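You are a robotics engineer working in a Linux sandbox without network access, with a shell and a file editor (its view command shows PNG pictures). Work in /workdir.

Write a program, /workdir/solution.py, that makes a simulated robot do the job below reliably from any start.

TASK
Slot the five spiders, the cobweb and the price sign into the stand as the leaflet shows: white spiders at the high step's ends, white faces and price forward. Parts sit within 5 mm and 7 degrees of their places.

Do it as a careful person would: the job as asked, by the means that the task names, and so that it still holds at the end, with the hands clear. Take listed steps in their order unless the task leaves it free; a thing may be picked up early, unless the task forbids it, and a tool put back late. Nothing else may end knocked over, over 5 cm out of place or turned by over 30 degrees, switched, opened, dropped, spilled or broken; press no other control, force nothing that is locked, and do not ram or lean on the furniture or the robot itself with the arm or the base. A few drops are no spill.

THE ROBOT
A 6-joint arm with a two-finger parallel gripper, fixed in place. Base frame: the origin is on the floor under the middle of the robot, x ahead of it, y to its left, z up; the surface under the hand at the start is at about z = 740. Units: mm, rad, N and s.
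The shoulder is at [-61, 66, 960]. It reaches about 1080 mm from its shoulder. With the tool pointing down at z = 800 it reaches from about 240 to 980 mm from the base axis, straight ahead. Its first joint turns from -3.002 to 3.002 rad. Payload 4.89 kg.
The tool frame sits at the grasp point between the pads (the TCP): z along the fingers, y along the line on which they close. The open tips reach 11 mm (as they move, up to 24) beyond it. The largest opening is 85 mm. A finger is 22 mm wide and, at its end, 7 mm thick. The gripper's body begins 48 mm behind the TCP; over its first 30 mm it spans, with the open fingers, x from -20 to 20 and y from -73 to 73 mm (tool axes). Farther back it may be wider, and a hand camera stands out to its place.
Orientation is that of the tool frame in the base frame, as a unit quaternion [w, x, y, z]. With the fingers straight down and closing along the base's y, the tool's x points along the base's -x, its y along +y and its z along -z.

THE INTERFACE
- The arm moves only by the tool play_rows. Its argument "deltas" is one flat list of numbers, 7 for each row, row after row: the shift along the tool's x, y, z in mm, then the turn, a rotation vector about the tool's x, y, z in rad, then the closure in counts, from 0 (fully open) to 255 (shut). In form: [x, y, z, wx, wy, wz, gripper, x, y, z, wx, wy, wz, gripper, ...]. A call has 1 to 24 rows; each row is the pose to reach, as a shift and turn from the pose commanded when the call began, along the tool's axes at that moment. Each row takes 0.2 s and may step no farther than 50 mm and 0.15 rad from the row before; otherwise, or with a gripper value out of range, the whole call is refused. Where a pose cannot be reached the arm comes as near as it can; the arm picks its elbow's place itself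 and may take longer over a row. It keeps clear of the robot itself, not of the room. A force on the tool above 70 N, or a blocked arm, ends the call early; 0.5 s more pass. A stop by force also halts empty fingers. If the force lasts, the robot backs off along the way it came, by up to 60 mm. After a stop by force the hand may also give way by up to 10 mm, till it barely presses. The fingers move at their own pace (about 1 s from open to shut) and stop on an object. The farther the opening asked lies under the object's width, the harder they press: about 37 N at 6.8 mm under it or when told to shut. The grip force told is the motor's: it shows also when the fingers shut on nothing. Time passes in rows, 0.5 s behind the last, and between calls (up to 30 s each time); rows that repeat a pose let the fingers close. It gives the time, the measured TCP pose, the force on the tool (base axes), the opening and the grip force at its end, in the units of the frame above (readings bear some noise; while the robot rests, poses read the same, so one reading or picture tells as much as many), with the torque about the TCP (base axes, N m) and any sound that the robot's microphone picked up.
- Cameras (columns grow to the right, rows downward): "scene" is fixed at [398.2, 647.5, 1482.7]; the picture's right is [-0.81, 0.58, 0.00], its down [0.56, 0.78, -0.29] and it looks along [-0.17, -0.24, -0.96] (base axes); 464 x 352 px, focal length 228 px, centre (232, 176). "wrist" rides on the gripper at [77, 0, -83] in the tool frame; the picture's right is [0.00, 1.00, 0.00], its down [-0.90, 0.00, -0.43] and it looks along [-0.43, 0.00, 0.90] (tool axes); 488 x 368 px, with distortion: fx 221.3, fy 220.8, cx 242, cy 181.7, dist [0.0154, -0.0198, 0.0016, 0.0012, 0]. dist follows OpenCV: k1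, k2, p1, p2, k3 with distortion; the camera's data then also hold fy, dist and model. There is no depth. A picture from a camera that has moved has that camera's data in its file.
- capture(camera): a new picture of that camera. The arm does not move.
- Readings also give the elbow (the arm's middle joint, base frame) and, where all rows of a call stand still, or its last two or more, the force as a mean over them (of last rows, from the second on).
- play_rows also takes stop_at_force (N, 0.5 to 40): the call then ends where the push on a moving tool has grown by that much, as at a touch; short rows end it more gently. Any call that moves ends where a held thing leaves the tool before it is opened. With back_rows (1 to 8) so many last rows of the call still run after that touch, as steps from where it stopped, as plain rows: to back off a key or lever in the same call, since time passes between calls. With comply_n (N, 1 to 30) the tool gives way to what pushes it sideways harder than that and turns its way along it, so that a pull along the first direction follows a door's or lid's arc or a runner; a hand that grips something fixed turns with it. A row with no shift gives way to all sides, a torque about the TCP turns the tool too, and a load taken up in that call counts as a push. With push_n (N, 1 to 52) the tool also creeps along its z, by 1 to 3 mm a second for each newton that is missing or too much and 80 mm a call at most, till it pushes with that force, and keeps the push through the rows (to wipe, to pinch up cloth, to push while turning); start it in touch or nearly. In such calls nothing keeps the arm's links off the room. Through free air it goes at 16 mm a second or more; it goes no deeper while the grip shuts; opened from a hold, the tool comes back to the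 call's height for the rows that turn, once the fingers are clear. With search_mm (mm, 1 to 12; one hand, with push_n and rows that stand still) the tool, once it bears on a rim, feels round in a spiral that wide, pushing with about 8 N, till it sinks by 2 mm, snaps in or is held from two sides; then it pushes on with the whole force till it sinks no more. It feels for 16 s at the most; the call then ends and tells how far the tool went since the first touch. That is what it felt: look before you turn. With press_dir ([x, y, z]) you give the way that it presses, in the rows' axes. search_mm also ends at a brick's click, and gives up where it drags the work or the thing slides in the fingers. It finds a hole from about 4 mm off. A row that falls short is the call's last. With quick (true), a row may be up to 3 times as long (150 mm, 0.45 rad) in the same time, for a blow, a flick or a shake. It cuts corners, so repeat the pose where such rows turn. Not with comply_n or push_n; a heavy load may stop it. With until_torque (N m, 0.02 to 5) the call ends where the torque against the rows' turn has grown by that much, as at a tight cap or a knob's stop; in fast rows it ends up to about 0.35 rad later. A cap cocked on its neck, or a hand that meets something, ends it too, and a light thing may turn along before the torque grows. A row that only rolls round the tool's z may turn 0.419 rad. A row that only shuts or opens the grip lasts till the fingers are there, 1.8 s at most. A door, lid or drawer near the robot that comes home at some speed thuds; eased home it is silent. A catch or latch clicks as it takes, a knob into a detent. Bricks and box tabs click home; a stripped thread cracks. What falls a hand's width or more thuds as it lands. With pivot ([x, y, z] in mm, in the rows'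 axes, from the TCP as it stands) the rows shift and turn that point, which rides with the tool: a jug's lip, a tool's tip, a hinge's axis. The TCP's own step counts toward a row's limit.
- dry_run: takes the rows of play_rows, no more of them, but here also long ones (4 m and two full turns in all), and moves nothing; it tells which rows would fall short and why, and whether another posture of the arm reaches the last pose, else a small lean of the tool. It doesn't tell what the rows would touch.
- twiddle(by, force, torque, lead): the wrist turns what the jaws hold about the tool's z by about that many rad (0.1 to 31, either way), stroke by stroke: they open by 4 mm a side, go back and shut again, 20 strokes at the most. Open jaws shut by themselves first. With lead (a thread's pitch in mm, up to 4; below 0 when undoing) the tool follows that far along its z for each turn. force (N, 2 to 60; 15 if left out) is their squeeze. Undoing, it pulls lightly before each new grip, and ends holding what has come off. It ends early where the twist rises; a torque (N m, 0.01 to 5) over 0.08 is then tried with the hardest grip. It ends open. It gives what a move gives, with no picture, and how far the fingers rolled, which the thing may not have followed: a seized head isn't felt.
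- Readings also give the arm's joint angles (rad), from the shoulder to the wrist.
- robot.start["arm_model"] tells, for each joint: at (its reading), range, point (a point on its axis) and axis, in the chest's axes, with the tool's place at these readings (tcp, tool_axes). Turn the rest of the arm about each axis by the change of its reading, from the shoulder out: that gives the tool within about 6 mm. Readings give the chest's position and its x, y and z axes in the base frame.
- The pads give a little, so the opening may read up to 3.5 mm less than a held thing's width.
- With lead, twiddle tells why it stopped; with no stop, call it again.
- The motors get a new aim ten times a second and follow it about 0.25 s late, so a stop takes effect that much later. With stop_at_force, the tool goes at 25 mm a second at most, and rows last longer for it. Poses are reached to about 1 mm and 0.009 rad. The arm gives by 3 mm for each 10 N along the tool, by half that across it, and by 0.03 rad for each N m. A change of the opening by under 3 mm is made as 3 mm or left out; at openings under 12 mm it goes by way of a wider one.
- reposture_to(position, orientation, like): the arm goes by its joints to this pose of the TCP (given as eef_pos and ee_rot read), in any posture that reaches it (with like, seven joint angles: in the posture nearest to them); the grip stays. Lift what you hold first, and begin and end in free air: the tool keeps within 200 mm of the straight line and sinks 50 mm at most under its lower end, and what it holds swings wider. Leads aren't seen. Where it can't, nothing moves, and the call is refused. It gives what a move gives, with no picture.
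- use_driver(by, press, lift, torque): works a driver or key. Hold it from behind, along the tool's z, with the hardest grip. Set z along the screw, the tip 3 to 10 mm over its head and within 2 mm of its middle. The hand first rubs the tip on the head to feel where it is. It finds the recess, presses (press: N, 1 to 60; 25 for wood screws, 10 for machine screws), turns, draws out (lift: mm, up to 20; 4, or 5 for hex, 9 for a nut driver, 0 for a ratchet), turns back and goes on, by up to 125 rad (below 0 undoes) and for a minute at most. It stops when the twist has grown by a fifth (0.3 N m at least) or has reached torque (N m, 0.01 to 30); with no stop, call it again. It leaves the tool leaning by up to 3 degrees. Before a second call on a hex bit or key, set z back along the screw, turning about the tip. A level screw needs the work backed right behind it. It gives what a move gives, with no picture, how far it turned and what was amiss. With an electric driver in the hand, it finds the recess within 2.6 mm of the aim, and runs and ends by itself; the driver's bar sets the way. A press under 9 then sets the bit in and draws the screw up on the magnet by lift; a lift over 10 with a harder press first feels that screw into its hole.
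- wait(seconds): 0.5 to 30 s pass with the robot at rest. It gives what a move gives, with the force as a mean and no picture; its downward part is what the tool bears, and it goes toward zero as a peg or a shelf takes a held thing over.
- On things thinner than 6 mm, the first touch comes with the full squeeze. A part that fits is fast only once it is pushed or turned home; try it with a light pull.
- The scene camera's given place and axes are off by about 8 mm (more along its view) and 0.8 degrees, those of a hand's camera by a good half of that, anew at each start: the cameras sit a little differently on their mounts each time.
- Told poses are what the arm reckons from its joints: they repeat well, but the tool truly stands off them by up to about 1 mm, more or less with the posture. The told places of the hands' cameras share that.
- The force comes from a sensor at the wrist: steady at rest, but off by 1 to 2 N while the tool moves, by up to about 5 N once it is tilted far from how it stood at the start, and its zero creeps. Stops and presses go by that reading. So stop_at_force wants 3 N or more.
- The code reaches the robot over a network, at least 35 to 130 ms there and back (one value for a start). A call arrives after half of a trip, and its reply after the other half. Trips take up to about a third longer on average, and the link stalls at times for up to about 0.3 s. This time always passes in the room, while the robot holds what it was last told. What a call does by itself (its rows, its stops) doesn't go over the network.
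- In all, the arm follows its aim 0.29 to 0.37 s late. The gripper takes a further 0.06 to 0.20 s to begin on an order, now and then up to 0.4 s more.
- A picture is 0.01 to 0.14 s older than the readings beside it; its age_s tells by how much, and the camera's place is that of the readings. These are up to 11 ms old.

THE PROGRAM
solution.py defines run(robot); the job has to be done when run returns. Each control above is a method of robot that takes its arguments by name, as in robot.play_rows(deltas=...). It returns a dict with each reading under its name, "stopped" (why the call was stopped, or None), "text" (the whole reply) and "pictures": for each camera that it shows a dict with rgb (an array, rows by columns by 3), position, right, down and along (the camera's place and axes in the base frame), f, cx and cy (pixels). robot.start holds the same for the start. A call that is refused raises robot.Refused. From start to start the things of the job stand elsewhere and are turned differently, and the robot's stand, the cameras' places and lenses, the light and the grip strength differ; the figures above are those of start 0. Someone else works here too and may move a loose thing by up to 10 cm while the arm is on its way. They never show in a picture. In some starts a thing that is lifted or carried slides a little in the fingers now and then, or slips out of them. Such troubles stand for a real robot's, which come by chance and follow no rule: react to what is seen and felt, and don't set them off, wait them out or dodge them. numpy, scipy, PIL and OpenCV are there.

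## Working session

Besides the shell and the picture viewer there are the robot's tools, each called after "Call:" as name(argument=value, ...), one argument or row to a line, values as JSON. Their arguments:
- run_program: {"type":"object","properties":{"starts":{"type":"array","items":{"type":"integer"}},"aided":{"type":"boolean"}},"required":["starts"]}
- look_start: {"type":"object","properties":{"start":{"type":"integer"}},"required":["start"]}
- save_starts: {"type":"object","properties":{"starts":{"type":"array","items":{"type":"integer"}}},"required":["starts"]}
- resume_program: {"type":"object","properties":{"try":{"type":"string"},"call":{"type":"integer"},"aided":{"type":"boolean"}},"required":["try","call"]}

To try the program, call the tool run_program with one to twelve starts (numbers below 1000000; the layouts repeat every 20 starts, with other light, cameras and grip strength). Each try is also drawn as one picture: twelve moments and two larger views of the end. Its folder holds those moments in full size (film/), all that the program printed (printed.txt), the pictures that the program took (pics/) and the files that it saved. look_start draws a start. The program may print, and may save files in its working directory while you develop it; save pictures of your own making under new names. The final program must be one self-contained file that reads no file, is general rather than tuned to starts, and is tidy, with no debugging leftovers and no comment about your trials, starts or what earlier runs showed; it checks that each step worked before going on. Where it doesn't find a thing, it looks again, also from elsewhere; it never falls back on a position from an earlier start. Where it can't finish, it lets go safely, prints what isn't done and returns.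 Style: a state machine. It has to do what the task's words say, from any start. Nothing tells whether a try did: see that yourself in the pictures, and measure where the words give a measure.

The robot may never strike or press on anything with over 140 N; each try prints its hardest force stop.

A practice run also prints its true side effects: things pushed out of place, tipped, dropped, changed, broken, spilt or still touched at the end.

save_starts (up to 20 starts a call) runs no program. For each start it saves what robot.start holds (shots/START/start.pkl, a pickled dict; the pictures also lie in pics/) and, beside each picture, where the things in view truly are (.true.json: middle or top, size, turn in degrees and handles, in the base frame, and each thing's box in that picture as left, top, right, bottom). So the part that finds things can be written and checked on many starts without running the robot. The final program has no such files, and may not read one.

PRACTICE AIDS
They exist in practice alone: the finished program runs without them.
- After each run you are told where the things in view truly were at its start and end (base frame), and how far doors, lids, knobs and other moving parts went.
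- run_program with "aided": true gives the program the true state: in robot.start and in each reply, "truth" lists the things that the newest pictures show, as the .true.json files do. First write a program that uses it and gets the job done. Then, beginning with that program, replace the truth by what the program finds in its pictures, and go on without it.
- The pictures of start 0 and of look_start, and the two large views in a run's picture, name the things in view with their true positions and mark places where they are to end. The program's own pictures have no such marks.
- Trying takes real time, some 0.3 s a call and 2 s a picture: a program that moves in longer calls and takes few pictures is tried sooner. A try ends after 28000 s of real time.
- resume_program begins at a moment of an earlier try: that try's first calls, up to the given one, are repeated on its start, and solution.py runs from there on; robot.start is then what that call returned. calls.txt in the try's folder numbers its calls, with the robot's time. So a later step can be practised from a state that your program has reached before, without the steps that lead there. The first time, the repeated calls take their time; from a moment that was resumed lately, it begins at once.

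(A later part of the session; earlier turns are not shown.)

```bash
cd /workdir/dev; wc -l *.py; cat mk.sh; cat a_base.py b_arm.py c_shapes.py
```

```text
   61 a_base.py
  133 b_arm.py
   76 c_shapes.py
  197 d_view.py
   27 dbg.py
   38 e_collect.py
  129 e_parts.py
   15 e_reach.py
   26 e_t.py
  418 f_job.py
   18 load.py
   16 t_cal.py
   25 t_cal2.py
   19 t_lay.py
   14 t_scan.py
   10 t_shape.py
 1222 total
cd /workdir/dev
cat a_base.py b_arm.py c_shapes.py d_view.py e_parts.py f_job.py dbg.py $1 > ../solution.py
python -c "import ast;ast.parse(open('../solution.py').read())"
"""Slots five spiders, a cobweb and a price sign into a stepped stand, in the leaflet's order.

Lengths are in mm, angles in rad, poses are 4x4 matrices in the base frame. The stand and the
cut-outs share one convention: x to the right seen from the front, y to the back, z up.
"""
from functools import lru_cache
from itertools import product

import cv2
import numpy as np
from scipy.ndimage import grey_closing, map_coordinates, uniform_filter, uniform_filter1d
from scipy.optimize import least_squares, minimize
from scipy.spatial.transform import Rotation
from scipy.stats import siegelslopes

# ---------------------------------------------------------------- geometry

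X, Y, Z = np.eye(3)
inv = np.linalg.inv
rad = np.radians


def shift(x=0.0, y=0.0, z=0.0):
    pose = np.eye(4)
    pose[:3, 3] = x, y, z
    return pose


def turn(vector):
    pose = np.eye(4)
    pose[:3, :3] = cv2.Rodrigues(np.array(vector, float))[0]
    return pose


def upright(x, y, z, yaw):
    return shift(x, y, z) @ turn(Z * yaw)


def apply(pose, points):
    return np.asarray(points, float) @ pose[:3, :3].T + pose[:3, 3]


def yaw_of(pose):
    return np.arctan2(-pose[0, 1], pose[1, 1])


def wrap(angle):
    return (angle + np.pi) % (2 * np.pi) - np.pi


def attitude(yaw, tilt=0.0, lean=0.0):
    """The tool pointing down, then tilted in the plane of its pads and leant across it."""
    return turn(Z * yaw) @ turn(X * lean) @ turn(Y * (np.pi - tilt))


def angles_of(pose):
    yaw, lean = yaw_of(pose), np.arcsin(pose[2, 1])
    along = attitude(yaw, 0, lean)[:3, :3].T @ pose[:3, 2]
    return np.array([yaw, np.arctan2(-along[0], along[2]), lean])


# ---------------------------------------------------------------- the arm

TABLE = 740.0
TIPS = 24.0                         # shut finger tips beyond the TCP
ARM_AXIS = np.array([60.0, 0.0])    # the first joint
WRIST_BACK, WRIST_ASIDE = 242.0, 134.0
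CAMERA = shift(77, 0, -83) @ turn(Y * -0.4446) @ turn(Z * np.pi / 2)
OPEN, AJAR, LOOSE, SHUT = 0, 180, 215, 255
HAND = np.array([                   # boxes round the hand in the tool frame: middle, half size
    [0, 0, 5, 11, 20, 19], [0, 0, -30, 20, 55, 18], [0, 0, -65, 20, 70, 20],
    [0, 0, -100, 40, 45, 50], [70, 0, -85, 38, 18, 25], [0, 0, -225, 55, 55, 80]], float)


class Trouble(Exception):
    """A step could not be done. The text says why."""


def polar(position):
    x, y = position[:2] - ARM_AXIS
    return np.hypot(x, y), np.arctan2(y, x)


def heading(pose):
    """The first joint's angle at a tool pose."""
    radius, bearing = polar(apply(pose, -Z * WRIST_BACK))
    return bearing - np.arcsin(min(1.0, WRIST_ASIDE / radius))


def wrist_roll(pose):
    """The last joint's angle at a tool pose. It cannot pass through half a turn."""
    across = turn(Z * heading(pose))[:3, 1]
    return np.arctan2(across @ pose[:3, 0], across @ pose[:3, 1])


def line(start, goal, step, bow=0.0, hump=0.0):
    """Poses from start to goal, turning the way round that the wrist allows.

    The way is straight, or bowed away from the base and humped upward by so much.
    """
    first, last = (np.r_[pose[:3, 3], angles_of(pose)] for pose in (start, goal))
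    for values, pose in ((first, start), (last, goal)):
        values[3] = heading(pose) + wrap(values[3] - heading(pose))
    change = last - first
    length = np.linalg.norm(change[:3]) + 3 * (abs(bow) + hump)
    count = int(max(length / step, np.abs(change[3:]).sum() / 0.12)) + 1
    detour = apply(turn(Z * polar(first + change / 2)[1]), [bow, 0, hump])
    poses = []
    for share in np.arange(1, count + 1) / count:
        values = first + change * share
        poses.append(shift(*values[:3] + detour * np.sin(np.pi * share)) @ attitude(*values[3:]))
    return poses


def clearance(pose, boxes, points):
    """How near boxes that ride with the tool come to any of the points."""
    beyond = np.abs(apply(inv(pose), points)[:, None] - boxes[:, :3]) - boxes[:, 3:]
    return np.linalg.norm(np.maximum(beyond, 0), axis=2).min()


def looking(eye, target, yaw):
    """The tool pose that puts the hand camera at eye, facing target."""
    along = (target - eye) / np.linalg.norm(target - eye)
    right = turn(Z * yaw)[:3, 1]
    right = right - along * (right @ along)
    right /= np.linalg.norm(right)
    camera = shift(*eye)
    camera[:3, :3] = np.column_stack([right, np.cross(along, right), along])
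    return camera @ inv(CAMERA)


class Arm:
    def __init__(self, robot):
        self.robot = robot
        self.reading = robot.start
        self.jaws = OPEN

    @property
    def pose(self):
        w, x, y, z = self.reading["ee_rot"]
        return shift(*self.reading["eef_pos"]) @ turn(Rotation.from_quat([x, y, z, w]).as_rotvec())

    @property
    def holding(self):
        return self.jaws == SHUT and 1.2 < self.reading["finger_gap"] < 5.0

    def rows(self, poses):
        back, rows = inv(self.pose), []
        for pose in poses:
            step = back @ pose
            rows += [*step[:3, 3], *Rotation.from_matrix(step[:3, :3]).as_rotvec(), self.jaws]
        return [float(value) for value in rows]

    def can_follow(self, path):
        sparse = [path[i] for i in np.unique(np.linspace(0, len(path) - 1, 24).astype(int))]
        try:
            return not self.robot.dry_run(deltas=self.rows(sparse)).get("would fall short")
        except self.robot.Refused:
            return False

    def follow(self, path, stop_at=None):
        """Goes through these poses. Tells whether a touch of stop_at newtons ended it early."""
        options = {"stop_at_force": stop_at} if stop_at else {}
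        held = self.holding and self.jaws == SHUT
        for part in np.array_split(path, -(-len(path) // 24)):
            try:
                self.reading = self.robot.play_rows(deltas=self.rows(part), **options)
            except self.robot.Refused as refusal:
                raise Trouble(f"a move was refused: {refusal}")
            stopped = self.reading["stopped"]
            if held and not self.holding:
                raise Trouble("it slipped out of the fingers")
            if stopped and stop_at and "as was asked" in stopped:
                return True
            if stopped or "out of reach" in self.reading["text"]:
                trace('  !!', self.reading['text'].replace('\n', ' | '))  #D
                raise Trouble(stopped or "the arm fell short")
        return False

    def move(self, goal, step=40.0, stop_at=None):
        return self.follow(line(self.pose, goal, step), stop_at)

    def rise(self, height, step=40.0):
        self.move(shift(z=height) @ self.pose, step)

    def set_jaws(self, jaws):
        self.jaws = jaws
        self.follow([self.pose])

    def picture(self):
        self.follow([self.pose])
        return self.robot.capture(camera="wrist")["pictures"]["wrist"]


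# ---------------------------------------------------------------- the things

STEPS = ((-70.0, -10.0, 19.0), (-10.0, 70.0, 64.0))     # front edge, back edge, height
HALF_LENGTH = 205.0
SLOTS = np.array([[0, 53.7, 64], [0, 13.7, 64], [-137.6, 13.7, 64], [137.6, 13.7, 64],
                  [-105, -42.2, 19], [105, -42.2, 19], [0, -42.2, 19]])
SLOT_LENGTHS = np.array([37.0] * 6 + [24.5])
SLOT_DEPTH = 9.8
RAIL_FLOOR = 13.0       # how high above the table a cut-out stands on its board


class Shape:
    """A flat cut-out, drawn from the right half of its outline and of its holes."""

    GRAIN = 4           # cells per mm
    LEFT, BOTTOM = -80, -10

    def __init__(self, half_outline, holes):
        half = np.reshape(half_outline, (-1, 2)).astype(float)
        self.outline = np.vstack([half, half[::-1] * [-1, 1]])
        self.height = half[:, 1].max()
        self.mask = np.zeros((190 * self.GRAIN, 160 * self.GRAIN + 1), np.uint8)
        self.fill(self.outline, 1)
        for hole in holes:
            for side in (1, -1):
                self.fill(np.reshape(hole, (-1, 2)) * [side, 1], 0)

    def fill(self, polygon, value):
        corners = np.round((polygon - [self.LEFT, self.BOTTOM]) * self.GRAIN).astype(np.int32)
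        cv2.fillPoly(self.mask, [corners], value)

    @lru_cache(maxsize=None)
    def template(self, across, up, blur):
        """Points on and round the face, above the rails, and how much of the face each shows."""
        cover = cv2.GaussianBlur(np.float32(self.mask), (0, 0), blur * self.GRAIN / 2,
                                 sigmaY=blur * self.GRAIN)
        away = cv2.distanceTransform(1 - self.mask, cv2.DIST_L2, 3) / self.GRAIN
        x, z = np.meshgrid(np.arange(-(75 // across) * across, 76, across), np.arange(12, 175, up))
        cells = np.int32((z - self.BOTTOM) * self.GRAIN), np.int32((x - self.LEFT) * self.GRAIN)
        near = away[cells] < 8
        return np.stack([x, 0 * x - 1.5, z], -1)[near], cover[cells][near]

    @lru_cache(maxsize=None)
    def rim(self, spacing):
        """Evenly spaced points along the outline."""
        loop = np.vstack([self.outline, self.outline[:1]])
        way = np.r_[0, np.cumsum(np.linalg.norm(np.diff(loop, axis=0), axis=1))]
        stops = np.arange(0, way[-1], spacing)
        return np.column_stack([np.interp(stops, way, loop[:, 0]), 0 * stops, np.interp(stops, way, loop[:, 1])])


def web_holes():
    """The cobweb's openings: four rings of them between eight spokes."""
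    holes = []
    for angle in np.arange(-2, 3) * np.pi / 4:
        out, side = np.array([np.cos(angle), np.sin(angle)]), np.array([-np.sin(angle), np.cos(angle)])
        for inner, outer in ((4, 15), (18, 31), (34, 47), (50, 63.5)):
            holes.append([[0, 98.5] + out * r + side * sign * (r * np.tan(np.pi / 8) - 1.6)
                          for r, sign in ((inner, 1), (outer, 1), (outer, -1), (inner, -1))])
    return holes


SPIDER = Shape(
    [17.7, 0, 17.7, 9.5, 22, 9.5, 30, 26, 33, 29, 37, 30.7, 42, 31, 48, 29.5, 53, 26, 57, 21.5,
     60, 20.3, 62.5, 22, 63, 25, 61, 29, 55, 35, 48, 38.5, 42, 39.5, 33, 38, 33, 46, 38, 49,
     45, 50, 52, 48.5, 57, 44.5, 60, 42, 63, 43, 64, 46, 62, 50.5, 56, 56, 47, 58.5, 39, 58,
     31, 55, 30, 63, 38, 68.5, 45, 70, 51, 68.5, 56, 65, 59, 64.3, 61.5, 66.5, 61.5, 70, 57, 75,
     51, 78, 45, 78.7, 36, 76.5, 26, 69.3, 20, 75.5, 23, 82, 28, 87, 34, 89, 39, 87.7, 42, 87.7,
     45, 90, 45, 93, 41, 96.5, 34, 98, 27, 96, 20, 90, 15, 83, 12.5, 78.5, 6, 79.5, 0, 80],
    [[2, 55, 5, 63, 13, 66, 20, 63, 24, 55, 21, 48, 15, 44, 13.5, 50, 9, 52.5, 4, 49],
     [0, 21.5, 9, 23, 16, 28, 19.5, 36.5, 0, 34]])
COBWEB = Shape([17.7, 0, 17.7, 9.8, 20, 10, 12, 19, 27.5, 32, 66.5, 71, 66.5, 126, 27.5, 165], web_holes())
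SIGN = Shape([11.5, 0, 11.5, 9, 23, 9, 27.2, 10.8, 29, 15, 29, 51, 27.2, 55.2, 23, 57], [])
SHAPES = {"cobweb": COBWEB, "brown spider": SPIDER, "white spider": SPIDER, "price sign": SIGN}
```

```bash
cd /workdir/dev; cat d_view.py e_parts.py
```

```text
# ---------------------------------------------------------------- pictures


def ramp(value, low, high):
    return np.clip((value - low) / (high - low), 0, 1).astype(np.float32)


class View:
    """One picture with its camera. mount is how the camera sits off its told place."""

    def __init__(self, picture, mount=np.eye(4)):
        axes = np.column_stack([picture[key] for key in ("right", "down", "along")])
        self.told = shift(*picture["position"]) @ turn(Rotation.from_matrix(axes).as_rotvec())
        self.mount = mount
        self.focal = np.array([picture["f"], picture.get("fy", picture["f"])])
        self.centre = np.array([picture["cx"], picture["cy"]])
        self.dist = np.array(picture.get("dist", np.zeros(5)), float)
        rgb = picture["rgb"].astype(np.float32) + 8
        chroma = np.log(rgb / rgb[..., 1:2])
        grey = (np.abs(chroma).max(2) < 0.2) & (rgb[..., 1] > 60) & (rgb.max(2) < 255)
        self.rgb = rgb / np.exp(np.median(chroma[grey], 0)) if grey.any() else rgb
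        soft = cv2.GaussianBlur(self.rgb, (0, 0), 0.7)
        self.light = soft[..., 1]
        self.red, self.blue = np.log(soft[..., 0] / self.light), np.log(soft[..., 2] / self.light)
        self.purple = ramp(np.minimum(2 * self.red, self.blue), 0.15, 0.35)
        self.marks = self.slot_marks()

    @property
    def pose(self):
        return self.told @ self.mount

    def project(self, points):
        local = apply(inv(self.pose), points)
        flat = np.clip(local[..., :2] / np.maximum(local[..., 2:], 1.0), -2, 2)
        x, y = flat[..., 0], flat[..., 1]
        r = x * x + y * y
        k1, k2, p1, p2, k3 = self.dist
        gain = 1 + r * (k1 + r * (k2 + r * k3))
        bent = np.stack([x * gain + 2 * p1 * x * y + p2 * (r + 2 * x * x),
                         y * gain + 2 * p2 * x * y + p1 * (r + 2 * y * y)], -1)
        return bent * self.focal + self.centre

    def rays(self, pixels):
        flat = ((np.reshape(pixels, (-1, 1, 2)) - self.centre) / self.focal).astype(float)
        flat = cv2.undistortPoints(flat, np.eye(3), self.dist).reshape(-1, 2)
        return np.column_stack([flat, np.ones(len(flat))]) @ self.pose[:3, :3].T

    def on_level(self, pixels, height):
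        eye, rays = self.pose[:3, 3], self.rays(pixels)
        return eye + rays * ((height - eye[2]) / rays[:, 2:])

    def sample(self, layer, points):
        """A layer's values where these points show; 0 outside the picture."""
        u, v = np.moveaxis(self.project(points), -1, 0)
        return map_coordinates(layer, [v, u], order=1)

    def slot_marks(self):
        """Pixels and darkness of each dark mark that lies within purple."""
        blue = self.rgb[..., 2]
        dark = 1 - blue / cv2.morphologyEx(blue, cv2.MORPH_CLOSE, np.ones((13, 13)))
        count, labels, stats, _ = cv2.connectedComponentsWithStats(np.uint8(dark > 0.3))
        marks = []
        for label in range(1, count):
            left, top, width, height, area = stats[label]
            box = np.s_[top - 4:top + height + 4, left - 4:left + width + 4]
            if not 10 <= area <= 900 or labels[box].shape != (height + 8, width + 8):
                continue
            mark = np.uint8(labels[box] == label)
            near, far = (cv2.dilate(mark, np.ones((size, size))) > 0 for size in (3, 7))
            if self.purple[box][far & ~near].mean() > 0.93:
                v, u = np.nonzero(near)
                marks.append((np.column_stack([u + left - 4, v + top - 4]),
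                              np.maximum(dark[box][near] - 0.08, 0)))
        return marks

    def measure_mark(self, mark, height):
        """Middle, direction and length of a mark on a level."""
        pixels, darkness = mark
        points = self.on_level(pixels, height)
        weights = darkness * apply(inv(self.pose), points)[:, 2] ** 3
        middle = np.average(points, 0, weights)
        spread, axes = np.linalg.eigh(np.cov(points[:, :2].T, aweights=weights, ddof=0))
        length = np.sqrt(12 * (spread[1] - spread[0]) + 9)
        return middle, np.arctan2(axes[1, 1], axes[0, 1]), length


# ---------------------------------------------------------------- finding the stand


def step_points(inset, spacing):
    """Points on the steps' tops."""
    return np.array([[x, y, z] for front, back, z in STEPS
                     for x in np.linspace(inset - HALF_LENGTH, HALF_LENGTH - inset, spacing)
                     for y in np.linspace(front + inset, back - inset, 5)])


def stand_agreement(view, stand):
    """Purple on the steps' tops counts for a pose, anything grey there against it."""
    grey = ramp(view.light, 60, 90) * ramp(np.abs(view.blue), 0.25, 0.15)
    return view.sample(view.purple - 2 * grey, apply(stand, step_points(4, 30))).mean()


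def match_slots(view, stand, reach):
    """Slot number and pixel of each slot that shows within reach of where it should."""
    places, matches = apply(stand, SLOTS), []
    for mark in view.marks:
        slot = np.linalg.norm(view.project(places) - mark[0].mean(0), axis=1).argmin()
        middle, direction, length = view.measure_mark(mark, places[slot, 2])
        if (np.linalg.norm(middle - places[slot]) < reach and abs(length - SLOT_LENGTHS[slot]) < 3
                and abs(np.sin(direction - yaw_of(stand))) < 0.15):
            matches.append((slot, view.project(middle)))
    return matches


def guess_stand(view, table):
    """Tries each mark as each slot, and gives the pose that explains the picture best."""
    best, best_score = None, 0.25
    for mark in view.marks:
        for slot, length in zip(SLOTS, SLOT_LENGTHS):
            middle, direction, seen = view.measure_mark(mark, table + slot[2])
            for yaw in (direction, direction + np.pi) if abs(seen - length) < 4 else ():
                stand = upright(*middle, yaw) @ shift(*-slot)
                score = stand_agreement(view, stand)
                if score > 0.2:
                    score += 0.1 * (len(match_slots(view, stand, 10)) - 1)
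                if score > best_score:
                    best, best_score = stand, score
    return best


def edge_turn(view, stand):
    """How far the steps' long outer edges are turned against a pose; None if too little shows."""
    xs, ys = np.meshgrid(np.arange(-190, 191, 5.0), np.arange(-8, 8.1, 0.5), indexing="ij")
    slopes = []
    for edge, outward, height in ((STEPS[0][0], -1, STEPS[0][2]), (STEPS[1][1], 1, STEPS[1][2])):
        points = apply(stand, np.stack([xs, edge + outward * ys, 0 * xs + height], -1))
        purple, light = view.sample(view.purple, points), view.sample(view.light, points)
        good = (purple[:, :4].min(1) > 0.9) & (purple[:, -4:].max(1) < 0.1) & (light[:, -1] > 0)
        if good.sum() > 20:
            slopes.append(siegelslopes(outward * purple[good].sum(1) / 2, xs[good, 0])[0])
    return np.mean(slopes) if slopes else None


def fit_stand(view, stand, slot):
    """Corrects a pose by the slots that show, to fit best at this one. None if none shows."""
    matches = match_slots(view, stand, 4)
    if not matches:
        return None
    slots = SLOTS[[number for number, _ in matches]]
    seen = np.array([view.on_level(pixel, stand[2, 3] + SLOTS[number, 2])[0] for number, pixel in matches])
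    if np.ptp(slots[:, 0]) > 90:
        twist = np.polyfit(slots[:, 0], (apply(inv(stand), seen) - slots)[:, 1], 1)[0]
    else:
        twist = edge_turn(view, stand) or 0.0
    stand = stand @ turn(Z * twist)
    weights = 1 / (40 + np.linalg.norm(slots - SLOTS[slot], axis=1))
    return shift(*np.average(seen - apply(stand, slots), 0, weights)) @ stand


def spot_stand(view):
    """Roughly where the largest purple patch of a picture lies; None if there is none."""
    count, labels, stats, _ = cv2.connectedComponentsWithStats(
        cv2.morphologyEx(np.uint8(view.purple > 0.5), cv2.MORPH_CLOSE, np.ones((7, 7))))
    if count < 2:
        return None
    v, u = np.nonzero(labels == 1 + stats[1:, 4].argmax())
    points = view.on_level(np.column_stack([u, v]), TABLE + 45)
    middle, size, _ = cv2.minAreaRect(np.float32(points[:, :2]))
    return np.r_[middle, TABLE] if 150 < max(size) < 550 else None


def calibrate(views, stand):
    """Fits the camera's mount and the stand's pose to slots seen from many sides.

    Gives both, or None if the pictures do not agree.
    """
    values = np.r_[np.zeros(6), stand[:3, 3], yaw_of(stand)]

    def unpack(values):
        for view in views:
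            view.mount = shift(*values[:3]) @ turn(values[3:6])
        return views[0].mount, upright(*values[6:])

    def errors(values):
        places = apply(unpack(values)[1], SLOTS)
        misses = [view.project(places[slot]) - pixel for view, slot, pixel in seen]
        return np.r_[np.ravel(misses), values[:3] / 30, values[3:6] * 10, (values[8] - TABLE) / 30]

    for reach in (20, 5, 2):
        stand = unpack(values)[1]
        seen = [(view, *match) for view in views for match in match_slots(view, stand, reach)]
        values = least_squares(errors, values, loss="soft_l1", f_scale=0.3, x_scale="jac").x
    trace('cal', len(views), len(seen), np.std(errors(values)).round(2), values.tolist())  #D
    agreed = len({id(view) for view, _, _ in seen}) == len(views) > 3 and len(seen) > 3 * len(views)
    return unpack(values) if agreed else None


# ---------------------------------------------------------------- finding the cut-outs

LIKE_ENOUGH = {"cobweb": 0.45, "brown spider": 0.55, "white spider": 0.55, "price sign": 0.7}


def face_layer(view, kind):
    """The picture as one number that is high on this kind's face."""
    red, _, blue = np.moveaxis(view.rgb, -1, 0)
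    return blue if kind == "white spider" else red - blue


def likeness(values, cover):
    values, cover = values - values.mean(), cover - cover.mean()
    return values @ cover / (np.linalg.norm(cover) * np.sqrt(values @ values + 9 * len(values)))


def right_colour(view, kind, pose):
    points, cover = SHAPES[kind].template(3, 3, 1.5)
    face = apply(pose, points[cover > 0.85 * cover.max()])
    red, blue = (np.median(view.sample(layer, face)) for layer in (view.red, view.blue))
    return {"cobweb": blue < -0.08 and red < 0.45, "white spider": abs(blue) < 0.3 and red < 0.15,
            "brown spider": blue < -0.3 and 0.15 < red < 0.6, "price sign": blue < -0.5 and red < 0.3}[kind]


def fit_part(view, kind, pose, free=(0, 1, 3, 5)):
    """Shifts and turns a cut-out, about these of its six axes, till it fits the picture."""
    layer = face_layer(view, kind)
    scale = np.array([1, 1, 1, 0.015, 0.015, 0.015])
    for blur in (3.0, 1.5):
        points, cover = SHAPES[kind].template(2, 2, blur)
        soft = cv2.GaussianBlur(layer, (0, 0), blur / 3)

        def moved(values):
            six = np.zeros(6)
            six[list(free)] = values
            return pose @ shift(*six[:3]) @ turn((six * scale)[3:])

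        def cost(values):
            return 2e-4 * values @ values - likeness(view.sample(soft, apply(moved(values), points)), cover)

        simplex = np.vstack([np.zeros(len(free)), np.eye(len(free)) * blur / 2])
        best = minimize(cost, simplex[0], method="Nelder-Mead",
                        options={"initial_simplex": simplex, "xatol": 0.03, "fatol": 1e-3})
        pose = moved(best.x)
    return pose, -best.fun


def scan_parts(view, kind, middle, reach, cell=2.5):
    """Slides a cut-out's template over a square round middle. Gives the best poses."""
    points, cover = SHAPES[kind].template(5, 5 if kind == "cobweb" else 7, 3.0)
    cover = (cover - cover.mean()) / np.linalg.norm(cover - cover.mean())
    count, border = 2 * int(reach / cell), int(80 / cell)
    line = (np.arange(count + 2 * border) - count / 2 - border) * cell
    ground = np.stack([*np.meshgrid(line, line, indexing="ij"), np.zeros((len(line),) * 2)], -1) + middle
    layer = cv2.GaussianBlur(face_layer(view, kind), (0, 0), 0.8)
    levels = {z: view.sample(layer, ground + Z * z) for z in set(points[:, 2])}
    squares = {z: level * level for z, level in levels.items()}
    ground = ground[border:-border, border:-border]
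    to_eye = view.pose[:3, 3] - ground
    best, best_yaw = np.zeros((2, count, count))
    for yaw in rad(np.arange(0, 360, 4)):
        facing = -to_eye @ turn(Z * yaw)[:3, 1] > 0.15 * to_eye[..., 2]
        if facing.mean() < 0.05:
            continue
        total, square, match = np.zeros((3, count, count), np.float32)
        steps = np.round(apply(turn(Z * yaw), points)[:, :2] / cell).astype(int) + border
        for (i, j), z, weight in zip(steps, points[:, 2], cover):
            window = np.s_[i:i + count, j:j + count]
            total += levels[z][window]
            square += squares[z][window]
            match += weight * levels[z][window]
        score = facing * match / np.sqrt(np.abs(square - total ** 2 / len(cover)) + 25 * len(cover))
        best_yaw[score > best] = yaw
        best = np.maximum(best, score)
    peaks = np.argwhere((best == cv2.dilate(best, np.ones((11, 11)))) & (best > 0.25))
    peaks = sorted(map(tuple, peaks), key=lambda peak: -best[peak])[:8]
    return [upright(*ground[peak], best_yaw[peak]) for peak in peaks]


def find_parts(view, middle, reach, kinds):
    """The standing cut-outs that a picture shows round middle: score, kind and pose of each."""
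    found = []
    for kind in kinds:
        for guess in scan_parts(view, kind, middle, reach):
            pose, score = fit_part(view, kind, guess, (0, 1, 5))
            if score > LIKE_ENOUGH[kind] and right_colour(view, kind, pose):
                found.append((score, kind, pose))
    return found


def measure_held(view, shape, pose):
    """How far a held cut-out, seen edge-on over purple, lies off a pose, along its x and y.

    It shows as a dark band. The band's far end tells x, its middle line y. None if unclear.
    """
    eye = apply(inv(pose), view.pose[:3, 3])
    side = -np.sign((pose[:3, 0] @ view.pose[:3, 1]))       # the picture's top is at this side

    def bearings(points):
        return np.arctan2(side * (points[:, 0] - eye[0]), eye[2] - points[:, 2])

    rim = shape.rim(0.25)
    end = rim[bearings(rim).argmax()]
    distance = np.hypot(*(end - eye)[::2])
    angles = bearings(rim).max() + np.arange(-22, 22, 0.2) / distance
    ys = np.arange(-10, 10.1, 0.2)
    fan = np.column_stack([eye[0] + side * distance * np.sin(angles), 0 * angles,
                           eye[2] - distance * np.cos(angles)])
    points = apply(pose, fan[:, None] + ys[:, None] * Y)
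    blue, purple = view.sample(view.rgb[..., 2], points), view.sample(view.purple, points)
    dark = np.clip(1 - blue / np.maximum(grey_closing(blue, (1, 45), mode="nearest"), 1), 0, 1)
    column = uniform_filter1d(dark[:90].mean(0), 15).argmax()
    if not 25 <= column < len(ys) - 25:
        return None
    along = dark[:, column - 4:column + 5].mean(1)
    last = np.cumsum(along - 0.3).argmax()
    if not 30 <= last < len(along) - 20:
        return None
    core = blue[last - 15:last + 15, column - 4:column + 5].mean(1)
    inside, outside = core[:5].mean(), core[-5:].mean()
    if inside > 0.6 * outside or purple[last + 14, column] < 0.5:
        return None
    angle = np.interp(last - 15.5 + ((outside - core) / (outside - inside)).sum(), range(len(angles)), angles)
    along_x = side * (side * (eye[0] - rim[:, 0]) + np.tan(angle) * (eye[2] - rim[:, 2])).min()
    weights = np.maximum(dark[last - 25:last - 5, column - 20:column + 21].mean(0) - 0.2, 0)
    across = np.average(ys[column - 20:column + 21], weights=weights)
    return along_x, across
```

```bash
cd /workdir/dev; cat f_job.py dbg.py load.py
```

```text
# ---------------------------------------------------------------- the job

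# The leaflet's steps: which cut-out goes into which slot.
LEAFLET = (("cobweb", 0), ("brown spider", 1), ("white spider", 2), ("white spider", 3),
           ("brown spider", 4), ("brown spider", 5), ("price sign", 6))
CARRY_TIPS = {"cobweb": 108.0, "brown spider": 38.0, "white spider": 38.0, "price sign": 22.0}
LOW_REST = -59.0        # far enough forward on the low step for the hand to clear the high row
CLUTTER = 135.0         # whatever crosses the table keeps this high above it


def grip_at(x, z, side, tilt=0.0):
    """The tool in a cut-out's frame, its tips at x, z. The camera is on side +1 or -1 of x."""
    return shift(x, 0, z) @ attitude(np.pi * (side > 0), -tilt) @ shift(z=-TIPS)


def ways_in(kind, slot):
    """The ways to take a cut-out to a slot: carrying grip, places to set it down, last grip.

    It is carried deep in the fingers. Where the hand would then meet what is already in the
    stand, it is stood on a step and taken anew: from the side in front of the cobweb, higher up
    in the low row.
    """
    x, y, z = SLOTS[slot]
    for side in (1, -1):
        carry = grip_at(0, CARRY_TIPS[kind], side)
        beside, low = (x, y - 12, z), (x, LOW_REST, STEPS[0][2])
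        if slot == 1:
            for tips, tilt in (((37, 46), 60), ((47, 47), 45)):
                yield carry, [low, beside], grip_at(-side * tips[0], tips[1], side, rad(tilt))
        elif z < STEPS[1][2]:
            yield carry, [low], grip_at(-27 * np.sign(x), 46 if kind == "price sign" else 56, side)
        else:
            yield carry, [beside], carry


class Part:
    def __init__(self, kind, pose, score=1.0):
        self.kind, self.pose, self.score = kind, pose, score
        self.shape = SHAPES[kind]


class Job:
    """A state machine: each state is a method that gives the next state."""

    def __init__(self, robot):
        self.robot, self.arm = robot, Arm(robot)
        self.mount, self.stand = np.eye(4), None
        self.loose = []         # cut-outs seen standing on the table
        self.placed = {}        # slot number: kind
        self.part = self.slot = self.grip = self.last_grip = None
        self.rests = []
        self.visits = {}

    def run(self):
        state = self.find_stand
        while state:
            try:
                trace('>', state.__name__, self.slot, self.arm.reading['clock'])  #D
                state = state()
            except Trouble as trouble:
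                print(f"{state.__name__}: {trouble}")
                trace('TROUBLE', trouble)  #D
                state = None
        for kind, slot in LEAFLET:
            if slot not in self.placed:
                print(f"Not done: the {kind} is not in slot {slot + 1}.")

    def limit(self, what, most):
        key = what, self.slot
        self.visits[key] = self.visits.get(key, 0) + 1
        if self.visits[key] > most:
            raise Trouble(f"too many tries to {what}")

    # ------------------------------------------------------------ getting about

    def look(self):
        view = View(self.arm.picture(), self.mount)
        keep(self, view)  #D
        return view

    def seat_of(self, slot):
        return self.stand @ shift(*SLOTS[slot] - Z * SLOT_DEPTH)

    def obstacles(self):
        """Points on the stand, on the cut-outs, and on the leaflet's side of the stand."""
        known, beyond = [np.zeros((1, 3))], np.zeros((1, 3))
        known += [apply(part.pose, part.shape.rim(15)) for part in self.loose]
        if self.stand is not None:
            known += [apply(self.stand, step_points(0, 15))]
            known += [apply(self.seat_of(slot), SHAPES[kind].rim(15)) for slot, kind in self.placed.items()]
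            outward = upright(*self.stand[:3, 3], polar(self.stand[:3, 3])[1])
            depth = max(260, 160 + apply(inv(outward) @ self.stand, step_points(0, 2))[:, 0].max())
            beyond = apply(outward, [[depth - 0.4 * abs(y) - 0.36 * (270 - z), y, z]
                                     for y in range(-240, 241, 30) for z in range(120, 271, 30)])
        return np.vstack(known), beyond

    def boxes(self):
        """Boxes round the hand and what it holds, with room for that to slide."""
        if not self.arm.holding:
            return HAND
        rim = apply(inv(self.grip), np.vstack([self.part.shape.rim(15), [[0, 0, -15]]]))
        return np.vstack([HAND, np.r_[(rim.max(0) + rim.min(0)) / 2, np.ptp(rim, axis=0) / 2]])

    def route(self, goal):
        """A way up, over and down to goal that is clear and in reach; None if there is none."""
        known, beyond = self.obstacles()
        boxes, start = self.boxes(), self.arm.pose

        def cleared(pose):
            lowest = (apply(pose, boxes[:, :3])[:, 2] - boxes[:, 3:] @ np.abs(pose[2, :3])).min()
            pose = shift(z=max(0, TABLE + CLUTTER - lowest)) @ pose
            while clearance(pose, boxes, known) < 20:
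                pose = shift(z=10) @ pose
            return pose

        first, last, swings = cleared(start), cleared(goal), []
        for bow in (0, 70, -70, -150):
            for hump in (0, 40, 80, 130):
                swing = line(first, last, 40, bow, hump)
                if min(clearance(pose, boxes, known) for pose in swing) > 15:
                    nearness = sum(max(0, 30 - clearance(pose, boxes, beyond)) for pose in swing)
                    swings.append((abs(bow) + hump + 3 * nearness, swing))
        for _, swing in sorted(swings, key=lambda entry: entry[0])[:6]:
            path = line(start, first, 30) + swing + line(last, goal, 30)
            if self.arm.can_follow(path):
                return path
        return None

    def travel(self, *goals):
        """Goes to the first of these poses that can be reached. Tells whether there was one."""
        for goal in goals:
            path = self.route(goal)
            if path:
                self.arm.follow(path)
                return True
        trace('  no route', [g[:3, 3] for g in goals])  #D
        return False

    def view_of(self, target, yaw, back, height):
        """Looks at a point from so far back and above. None if the arm cannot get there."""
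        eyes = [apply(upright(*target, yaw), [-back * share, 0, height - lower])
                for share, lower in ((1, 0), (0.6, 30), (1.4, 30), (0.2, 60))]
        return self.look() if self.travel(*(looking(eye, target, yaw) for eye in eyes)) else None

    # ------------------------------------------------------------ states: finding things

    def find_stand(self):
        self.limit("find the stand", 4)
        scene = View(self.robot.capture(camera="scene")["pictures"]["scene"])
        here = polar(self.arm.pose[:3, 3])[1]
        places = [apply(upright(*ARM_AXIS, TABLE, here + aside), X * 600) for aside in (0, -0.6, 0.6, -1.2, 1.2)]
        hint = spot_stand(scene)
        if hint is not None:
            places.insert(0, hint)
        for place in places:
            view = self.view_of(place, polar(place)[1], 90, 400)
            stand = view and guess_stand(view, TABLE)
            if stand is not None:
                self.stand = stand
                return self.calibrate_camera
        raise Trouble("the stand was not found")

    def calibrate_camera(self):
        middle = apply(self.stand, Z * 70)
        ahead, views = polar(middle)[1] - 0.25, []
        for yaw, back, aside in ((-2.4, 0, 0), (-0.8, 100, 0), (0, 40, 60), (0.8, 20, -60), (2.4, 100, 0)):
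            eyes = [apply(upright(*middle, ahead + yaw), [-back - nearer, aside, 220]) for nearer in (0, 50, -50)]
            if self.travel(*(looking(eye, middle, ahead + yaw) for eye in eyes)):
                views.append(self.look())
        result = views and calibrate(views, self.stand)
        if not result:
            return self.find_stand
        self.mount, self.stand = result
        return self.survey

    def lacking(self):
        """The kinds of which fewer have been seen than are still to be placed."""
        wanted = [kind for kind, slot in LEAFLET if slot not in self.placed]
        seen = [part.kind for part in self.loose]
        return [kind for kind in SHAPES if seen.count(kind) < wanted.count(kind)]

    def note_parts(self, view, middle):
        """Adds the cut-outs seen round middle. Of two in one place the likelier stays."""
        middle = np.r_[middle[:2], self.stand[2, 3] + RAIL_FLOOR]
        kinds = {kind for kind, slot in LEAFLET if slot not in self.placed}
        seen = [Part(kind, pose, score) for score, kind, pose in find_parts(view, middle, 190, sorted(kinds))]
        parts, self.loose = self.loose + seen, []
        for part in sorted(parts, key=lambda part: -part.score - 0.2 * (part.kind == "white spider")):
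            x, y, _ = np.abs(apply(inv(self.stand), part.pose[:3, 3]))
            apart = all(np.linalg.norm((part.pose - other.pose)[:2, 3]) > 35 for other in self.loose)
            if apart and (x > HALF_LENGTH + 20 or y > 90):
                self.loose.append(part)
        trace('  parts', [(p.kind[:3], p.pose[:2, 3].round(), round(np.degrees(yaw_of(p.pose))), round(p.score, 2)) for p in self.loose])  #D

    def survey(self):
        self.limit("find the cut-outs", 4)
        self.arm.jaws = OPEN
        bearing = polar(self.stand[:3, 3])[1]
        outward = upright(*self.stand[:3, 3], bearing)
        for out, aside in ((-60, -320), (80, 320), (60, -320), (-20, 320), (-100, -200), (100, 450),
                           (-100, -450), (0, 200), (-200, 300), (-200, -300), (200, -300), (200, 300)):
            if not self.lacking():
                break
            place = apply(outward, [out, aside, 0])
            view = self.view_of(apply(outward, [out + 40, aside, 0]), bearing - 0.15, 200, 380)
            if view:
                self.note_parts(view, place)
        return self.choose

    def choose(self):
        """Picks the leaflet's next step, a cut-out for it and a way to hold that."""
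        todo = [(kind, slot) for kind, slot in LEAFLET if slot not in self.placed]
        if not todo:
            return self.finish
        kind, self.slot = todo[0]
        parts = [part for part in self.loose if part.kind == kind]
        if not parts:
            return self.survey
        seat = self.seat_of(self.slot)
        _, beyond = self.obstacles()

        def cost(option):
            part, (carry, _, last) = option
            rolls = [wrist_roll(pose) for pose in (part.pose @ carry, seat @ carry, seat @ last)]
            cramped = max(0, 330 - polar(apply(seat @ last, -Z * WRIST_BACK))[0])
            camera_out = abs(apply(shift(*SLOTS[self.slot]) @ last, CAMERA[:3, 3])[0]) > 170
            return (np.linalg.norm((part.pose - seat)[:2, 3]) / 300 + abs(rolls[1] - rolls[0]) / 3
                    + 10 * max(0, np.abs(rolls).max() - 2.7) + cramped / 30 + camera_out
                    + max(0, 40 - clearance(seat @ last, HAND, beyond)) / 10 - 2 * part.score)

        for part, (carry, rests, last) in sorted(product(parts, ways_in(kind, self.slot)), key=cost):
            if all(self.route(pose) for pose in (part.pose @ carry, self.stand @ shift(*rests[0]) @ last, seat @ last)):
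                self.part, self.grip, self.rests, self.last_grip = part, carry, rests, last
                trace('  chose', kind, part.pose[:2, 3], apply(last, Z * TIPS), np.degrees(angles_of(last)), 'roll', np.array([wrist_roll(p) for p in (part.pose @ carry, seat @ carry, seat @ last)]))  #D
                return self.sight
        raise Trouble(f"the arm cannot take a {kind} to its slot")

    # ------------------------------------------------------------ states: fetching

    def sight(self):
        """Looks at the cut-out from close by, just before taking it."""
        self.limit("take the cut-out", 6)
        part = self.part
        self.arm.jaws = AJAR
        height = max(125 - CARRY_TIPS[part.kind], 80)
        if not self.travel(*(part.pose @ shift(0, -front, height) @ self.grip for front in (85, 110, 60))):
            raise Trouble(f"the {part.kind} is out of reach")
        view = self.look()
        pose, score = fit_part(view, part.kind, part.pose)
        trace('  sight', round(score, 2), six(inv(part.pose) @ pose), truth(self, part.kind, pose))  #D
        if score < LIKE_ENOUGH[part.kind] or not right_colour(view, part.kind, pose):
            self.loose = [other for other in self.loose if np.linalg.norm((other.pose - pose)[:2, 3]) > 200]
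            return self.survey
        part.pose = upright(*pose[:3, 3], yaw_of(pose))
        return self.grasp

    def take_hold(self, pose):
        """Shuts the fingers on the cut-out standing at pose, and notes how it then lies in them."""
        self.arm.set_jaws(SHUT)
        grip = inv(pose) @ self.arm.pose
        yaw, tilt, _ = angles_of(grip)
        x, _, z = apply(grip, Z * TIPS)
        self.grip = shift(x, 0, z) @ attitude(np.pi * round(yaw / np.pi), tilt) @ shift(z=-TIPS)
        trace('  hold', self.arm.reading['finger_gap'], self.arm.reading['gripper_force'], six(inv(self.grip) @ grip))  #D
        return self.arm.holding

    def grasp(self):
        arm, goal = self.arm, self.part.pose @ self.grip
        arm.move(shift(z=arm.pose[2, 3] - goal[2, 3]) @ goal)
        if arm.move(goal, 5, stop_at=6) or not self.take_hold(self.part.pose):
            arm.set_jaws(AJAR)
            arm.rise(80)
            return self.choose
        self.loose.remove(self.part)
        arm.rise(14, 4)
        return self.carry

    def carry(self):
        """Takes the cut-out to above the stand and makes sure where the slot is."""
        self.limit("find the slot", 5)
        x, y, z = SLOTS[self.slot]
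        heights = (90, 70) if self.slot == 0 else (185 - z, 150 - z)
        if not self.travel(*(self.stand @ shift(x, min(y - 35, self.rests[0][1]), z + up) @ self.grip for up in heights)):
            raise Trouble("the stand is out of reach")
        view = self.look()
        stand = fit_stand(view, self.stand, self.slot)
        trace('  stand', stand is not None and six(inv(self.stand) @ stand), [k for k, _ in match_slots(view, self.stand, 4)])  #D
        if stand is None:
            raise Trouble("the stand has moved")
        self.stand = stand
        self.arm.move(self.rest() @ shift(z=32) @ self.grip, 25)
        return self.feel

    # ------------------------------------------------------------ states: slotting in

    def rest(self):
        return self.stand @ shift(*self.rests[0])

    def foot(self, place):
        """Where the held cut-out's foot is reckoned to be, seen from a place."""
        return (inv(place) @ self.arm.pose @ inv(self.grip))[:3, 3]

    def touch_down(self):
        """Lowers the foot onto the step. Gives how much sooner it touched than reckoned."""
        rest = self.rest()
        near = rest @ shift(z=min(4, self.foot(rest)[2])) @ self.grip
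        path = line(self.arm.pose, near, 2.5) + line(near, rest @ shift(z=-8) @ self.grip, 1.0)
        if not self.arm.follow(path, stop_at=3):
            raise Trouble("the step was not where it was seen")
        early = self.foot(rest)[2]
        self.grip = shift(z=early) @ self.grip
        return early

    def feel(self, settled=False):
        """Stands the cut-out beside its slot, and finds out how it lies in the fingers."""
        self.limit("set the cut-out down", 14)
        early = self.touch_down()
        off = measure_held(self.look(), self.part.shape, self.arm.pose @ inv(self.grip))
        trace('  feel early', early.round(2), 'band', np.array(off), 'tips', apply(self.grip, Z * TIPS), truth(self, self.part.kind, self.arm.pose @ inv(self.grip)))  #D
        along, across = off or (0.0, 0.0)
        self.grip = shift(-along) @ self.grip
        self.across = across
        slid = abs(early) > 1.5 or (abs(along) > 1.5 and not settled)
        astray = np.linalg.norm((self.grip - self.last_grip)[:3, 3]) > 3.5
        if slid or astray:
            return self.regrip
        if len(self.rests) == 1:
            return self.insert
        self.rests = self.rests[1:]
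        above = self.rest() @ shift(z=12) @ self.grip
        self.arm.rise(above[2, 3] - self.arm.pose[2, 3], 20)
        self.arm.move(above, 20)
        return self.feel

    def regrip(self):
        """Lets the cut-out stand straight between loose fingers, and takes it anew."""
        arm, rest = self.arm, self.rest()
        x, y, _ = self.foot(rest)
        standing = rest @ shift(x, y)
        arm.set_jaws(LOOSE)
        arm.follow([pose @ shift(z=-TIPS) for pose in
                    line(arm.pose @ shift(z=TIPS), standing @ self.last_grip @ shift(z=TIPS), 6)])
        if not self.take_hold(standing):
            raise Trouble("it slipped out of the fingers")
        arm.rise(3)
        return self.feel_again

    def feel_again(self):
        return self.feel(settled=True)

    def insert(self):
        """Probes for the slot with light touches, each where the earlier ones make it likeliest."""
        arm, mouth = self.arm, self.stand @ shift(*SLOTS[self.slot])
        x, y = np.meshgrid(*[np.arange(-5, 5.1, 0.2)] * 2, indexing="ij")
        spread = (x / 1.3) ** 2 + (y + self.across) ** 2
        belief = np.exp(-spread / 0.8) + 0.02 * np.exp(-spread / 8)
        arm.rise(3)
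        for _ in range(6):
            best = uniform_filter(belief, 8).argmax()
            aim = mouth @ shift(x.flat[best], y.flat[best])
            for _ in range(3):
                arm.move(aim @ shift(z=2.5) @ self.grip, 6)
                if np.abs(self.foot(aim)[:2]).max() < 0.45:
                    break
            arm.move(aim @ shift(z=-4) @ self.grip, 1.0, stop_at=3)
            trace('  peck', apply(inv(mouth), aim[:3, 3])[:2], self.foot(mouth))  #D
            if self.foot(mouth)[2] < -0.5:
                arm.move(aim @ shift(z=-SLOT_DEPTH - 2) @ self.grip, 1.0, stop_at=7)
                trace('  push', self.foot(mouth), np.array(arm.reading['wrist_force']) @ mouth[:3, :3])  #D
            foot = self.foot(mouth)
            if foot[2] < 1.5 - SLOT_DEPTH:
                return self.release
            miss = np.maximum(np.abs(x - foot[0]), np.abs(y - foot[1]))
            belief *= 0.1 + (ramp(miss, 1.9, 1.3) * ramp(miss, 0.2, 0.8) if foot[2] < -0.5 else ramp(miss, 0.7, 1.3))
            arm.rise(3 - foot[2])
            if foot[2] > 1:
                break
        return self.regrip_beside

    def regrip_beside(self):
        self.limit("slot the cut-out in", 4)
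        self.arm.move(self.rest() @ shift(z=max(3, self.foot(self.rest())[2])) @ self.grip, 6)
        self.touch_down()
        return self.regrip

    def release(self):
        self.arm.set_jaws(LOOSE)
        self.placed[self.slot] = self.part.kind
        trace('  released F', np.array(self.arm.reading['wrist_force']) @ self.stand[:3, :3])  #D
        self.arm.rise(self.part.shape.height + 15 - apply(self.grip, Z * TIPS)[2], 8)
        return self.check

    def seated(self, view, slot):
        """Whether a picture shows the slot's cut-out in its place."""
        seat, kind = self.seat_of(slot), self.placed[slot]
        pose, score = fit_part(view, kind, seat, (0, 2, 3, 4))
        off = inv(seat) @ pose
        trace('  seated', slot, round(score, 2), six(off), truth(self, kind, seat))  #D
        return score > 0.4 and np.linalg.norm(off[:3, 3]) < 3.5 and off[2, 2] > np.cos(rad(5))

    def check(self):
        seat = self.seat_of(self.slot)
        self.arm.jaws = AJAR
        tips = max(self.part.shape.height + 30, 185 - SLOTS[self.slot, 2])
        self.travel(*sorted((seat @ shift(y=-70) @ grip_at(0, tips, side) for side in (1, -1)),
                            key=lambda pose: abs(wrist_roll(pose) - wrist_roll(self.arm.pose))))
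        if not self.seated(self.look(), self.slot):
            print(f"the {self.part.kind} is not seated")
        return self.choose

    def finish(self):
        self.arm.rise(40)
        trace('END', [(k, truth(self, kind, self.seat_of(k), True)) for k, kind in self.placed.items()])  #D
        return None


def run(robot):
    Job(robot).run()


import pickle
_log = []
_n = [0]
def trace(*a):
    if not _log: _log.append(open('log.txt', 'w'))
    np.set_printoptions(suppress=True, precision=2, linewidth=200, legacy='1.25')
    _log[0].write(' '.join(str(x) for x in a) + '\n'); _log[0].flush()
def six(r): return np.r_[r[:3, 3], np.degrees(Rotation.from_matrix(r[:3, :3]).as_rotvec())]
_T = {}
def picture(self):
    self.follow([self.pose])
    r = self.robot.capture(camera="wrist"); _T['pic'] = r['pictures']['wrist']; _T['truth'] = r.get('truth')
    return _T['pic']
Arm.picture = picture
def keep(job, view):
    _n[0] += 1
    d = dict(pic=_T['pic'], truth=_T['truth'], mount=job.mount, stand=job.stand, tool=job.arm.pose, grip=job.grip, slot=job.slot, placed=dict(job.placed), kind=job.part and job.part.kind, part=job.part and job.part.pose, holding=job.arm.holding, loose=[(p.kind, p.pose) for p in job.loose])
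    pickle.dump(d, open('v%03d.pkl' % _n[0], 'wb')); trace('  [v%03d]' % _n[0])
_KIND = {'brown display spider': 'brown spider', 'white display spider': 'white spider', 'cobweb cutout': 'cobweb', 'price sign': 'price sign'}
def truth(job, kind, pose, fresh=False):
    c = [t for t in _T.get('truth') or [] if _KIND.get(t['name']) == kind]
    if not c: return ''
    mid = pose @ shift(z=SHAPES[kind].height / 2 + 0.5)
    t = min(c, key=lambda t: np.linalg.norm(t['centre'] - mid[:3, 3]))
    return 'TRUE %s yaw %.1f tilt %s h %s' % (apply(inv(mid), t['centre']).round(1), np.degrees(wrap(rad(t['yaw']) - yaw_of(pose))), t['tilt'], t['foot_top_z'][1] - t['foot_top_z'][0])
import pickle,time,sys,json,glob
exec(''.join(open(f).read() for f in ['a_base.py','b_arm.py','c_shapes.py','d_view.py','e_parts.py','f_job.py']))
trace=print
np.set_printoptions(suppress=True,precision=2,linewidth=200)
L=lambda s,n: pickle.load(open(f'../runs/009_start{s}/{n}.pkl','rb'))
KIND={'brown display spider':'brown spider','white display spider':'white spider','cobweb cutout':'cobweb','price sign':'price sign'}
def tpose(t,z=753): return upright(*t['centre'][:2], z, rad(t['yaw']))
def six(r): return np.r_[r[:3, 3], np.degrees(Rotation.from_matrix(r[:3, :3]).as_rotvec())]
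def rect(v,P,xr=(-75,75),zr=(-5,110),res=0.25,y=-1.5):
    xs,zs=np.meshgrid(np.arange(*xr,res),np.arange(zr[1],zr[0],-res))
    uv=v.project(apply(P,np.stack([xs,0*xs+y,zs],-1))).astype(np.float32)
    return cv2.remap(np.clip(v.rgb-8,0,255).astype(np.uint8),uv[...,0],uv[...,1],cv2.INTER_CUBIC)
def overlay(im,shape,xr=(-75,75),zr=(-5,110),res=0.25):
    im=np.ascontiguousarray(im); cs,_=cv2.findContours(shape.mask,cv2.RETR_LIST,cv2.CHAIN_APPROX_NONE)
    for c in cs:
        p=c[:,0]/4+[shape.LEFT,shape.BOTTOM]; q=np.column_stack([(p[:,0]-xr[0])/res,(zr[1]-p[:,1])/res])
        cv2.polylines(im,[np.int32(np.round(q))],True,(0,255,255),1)
    return im
```

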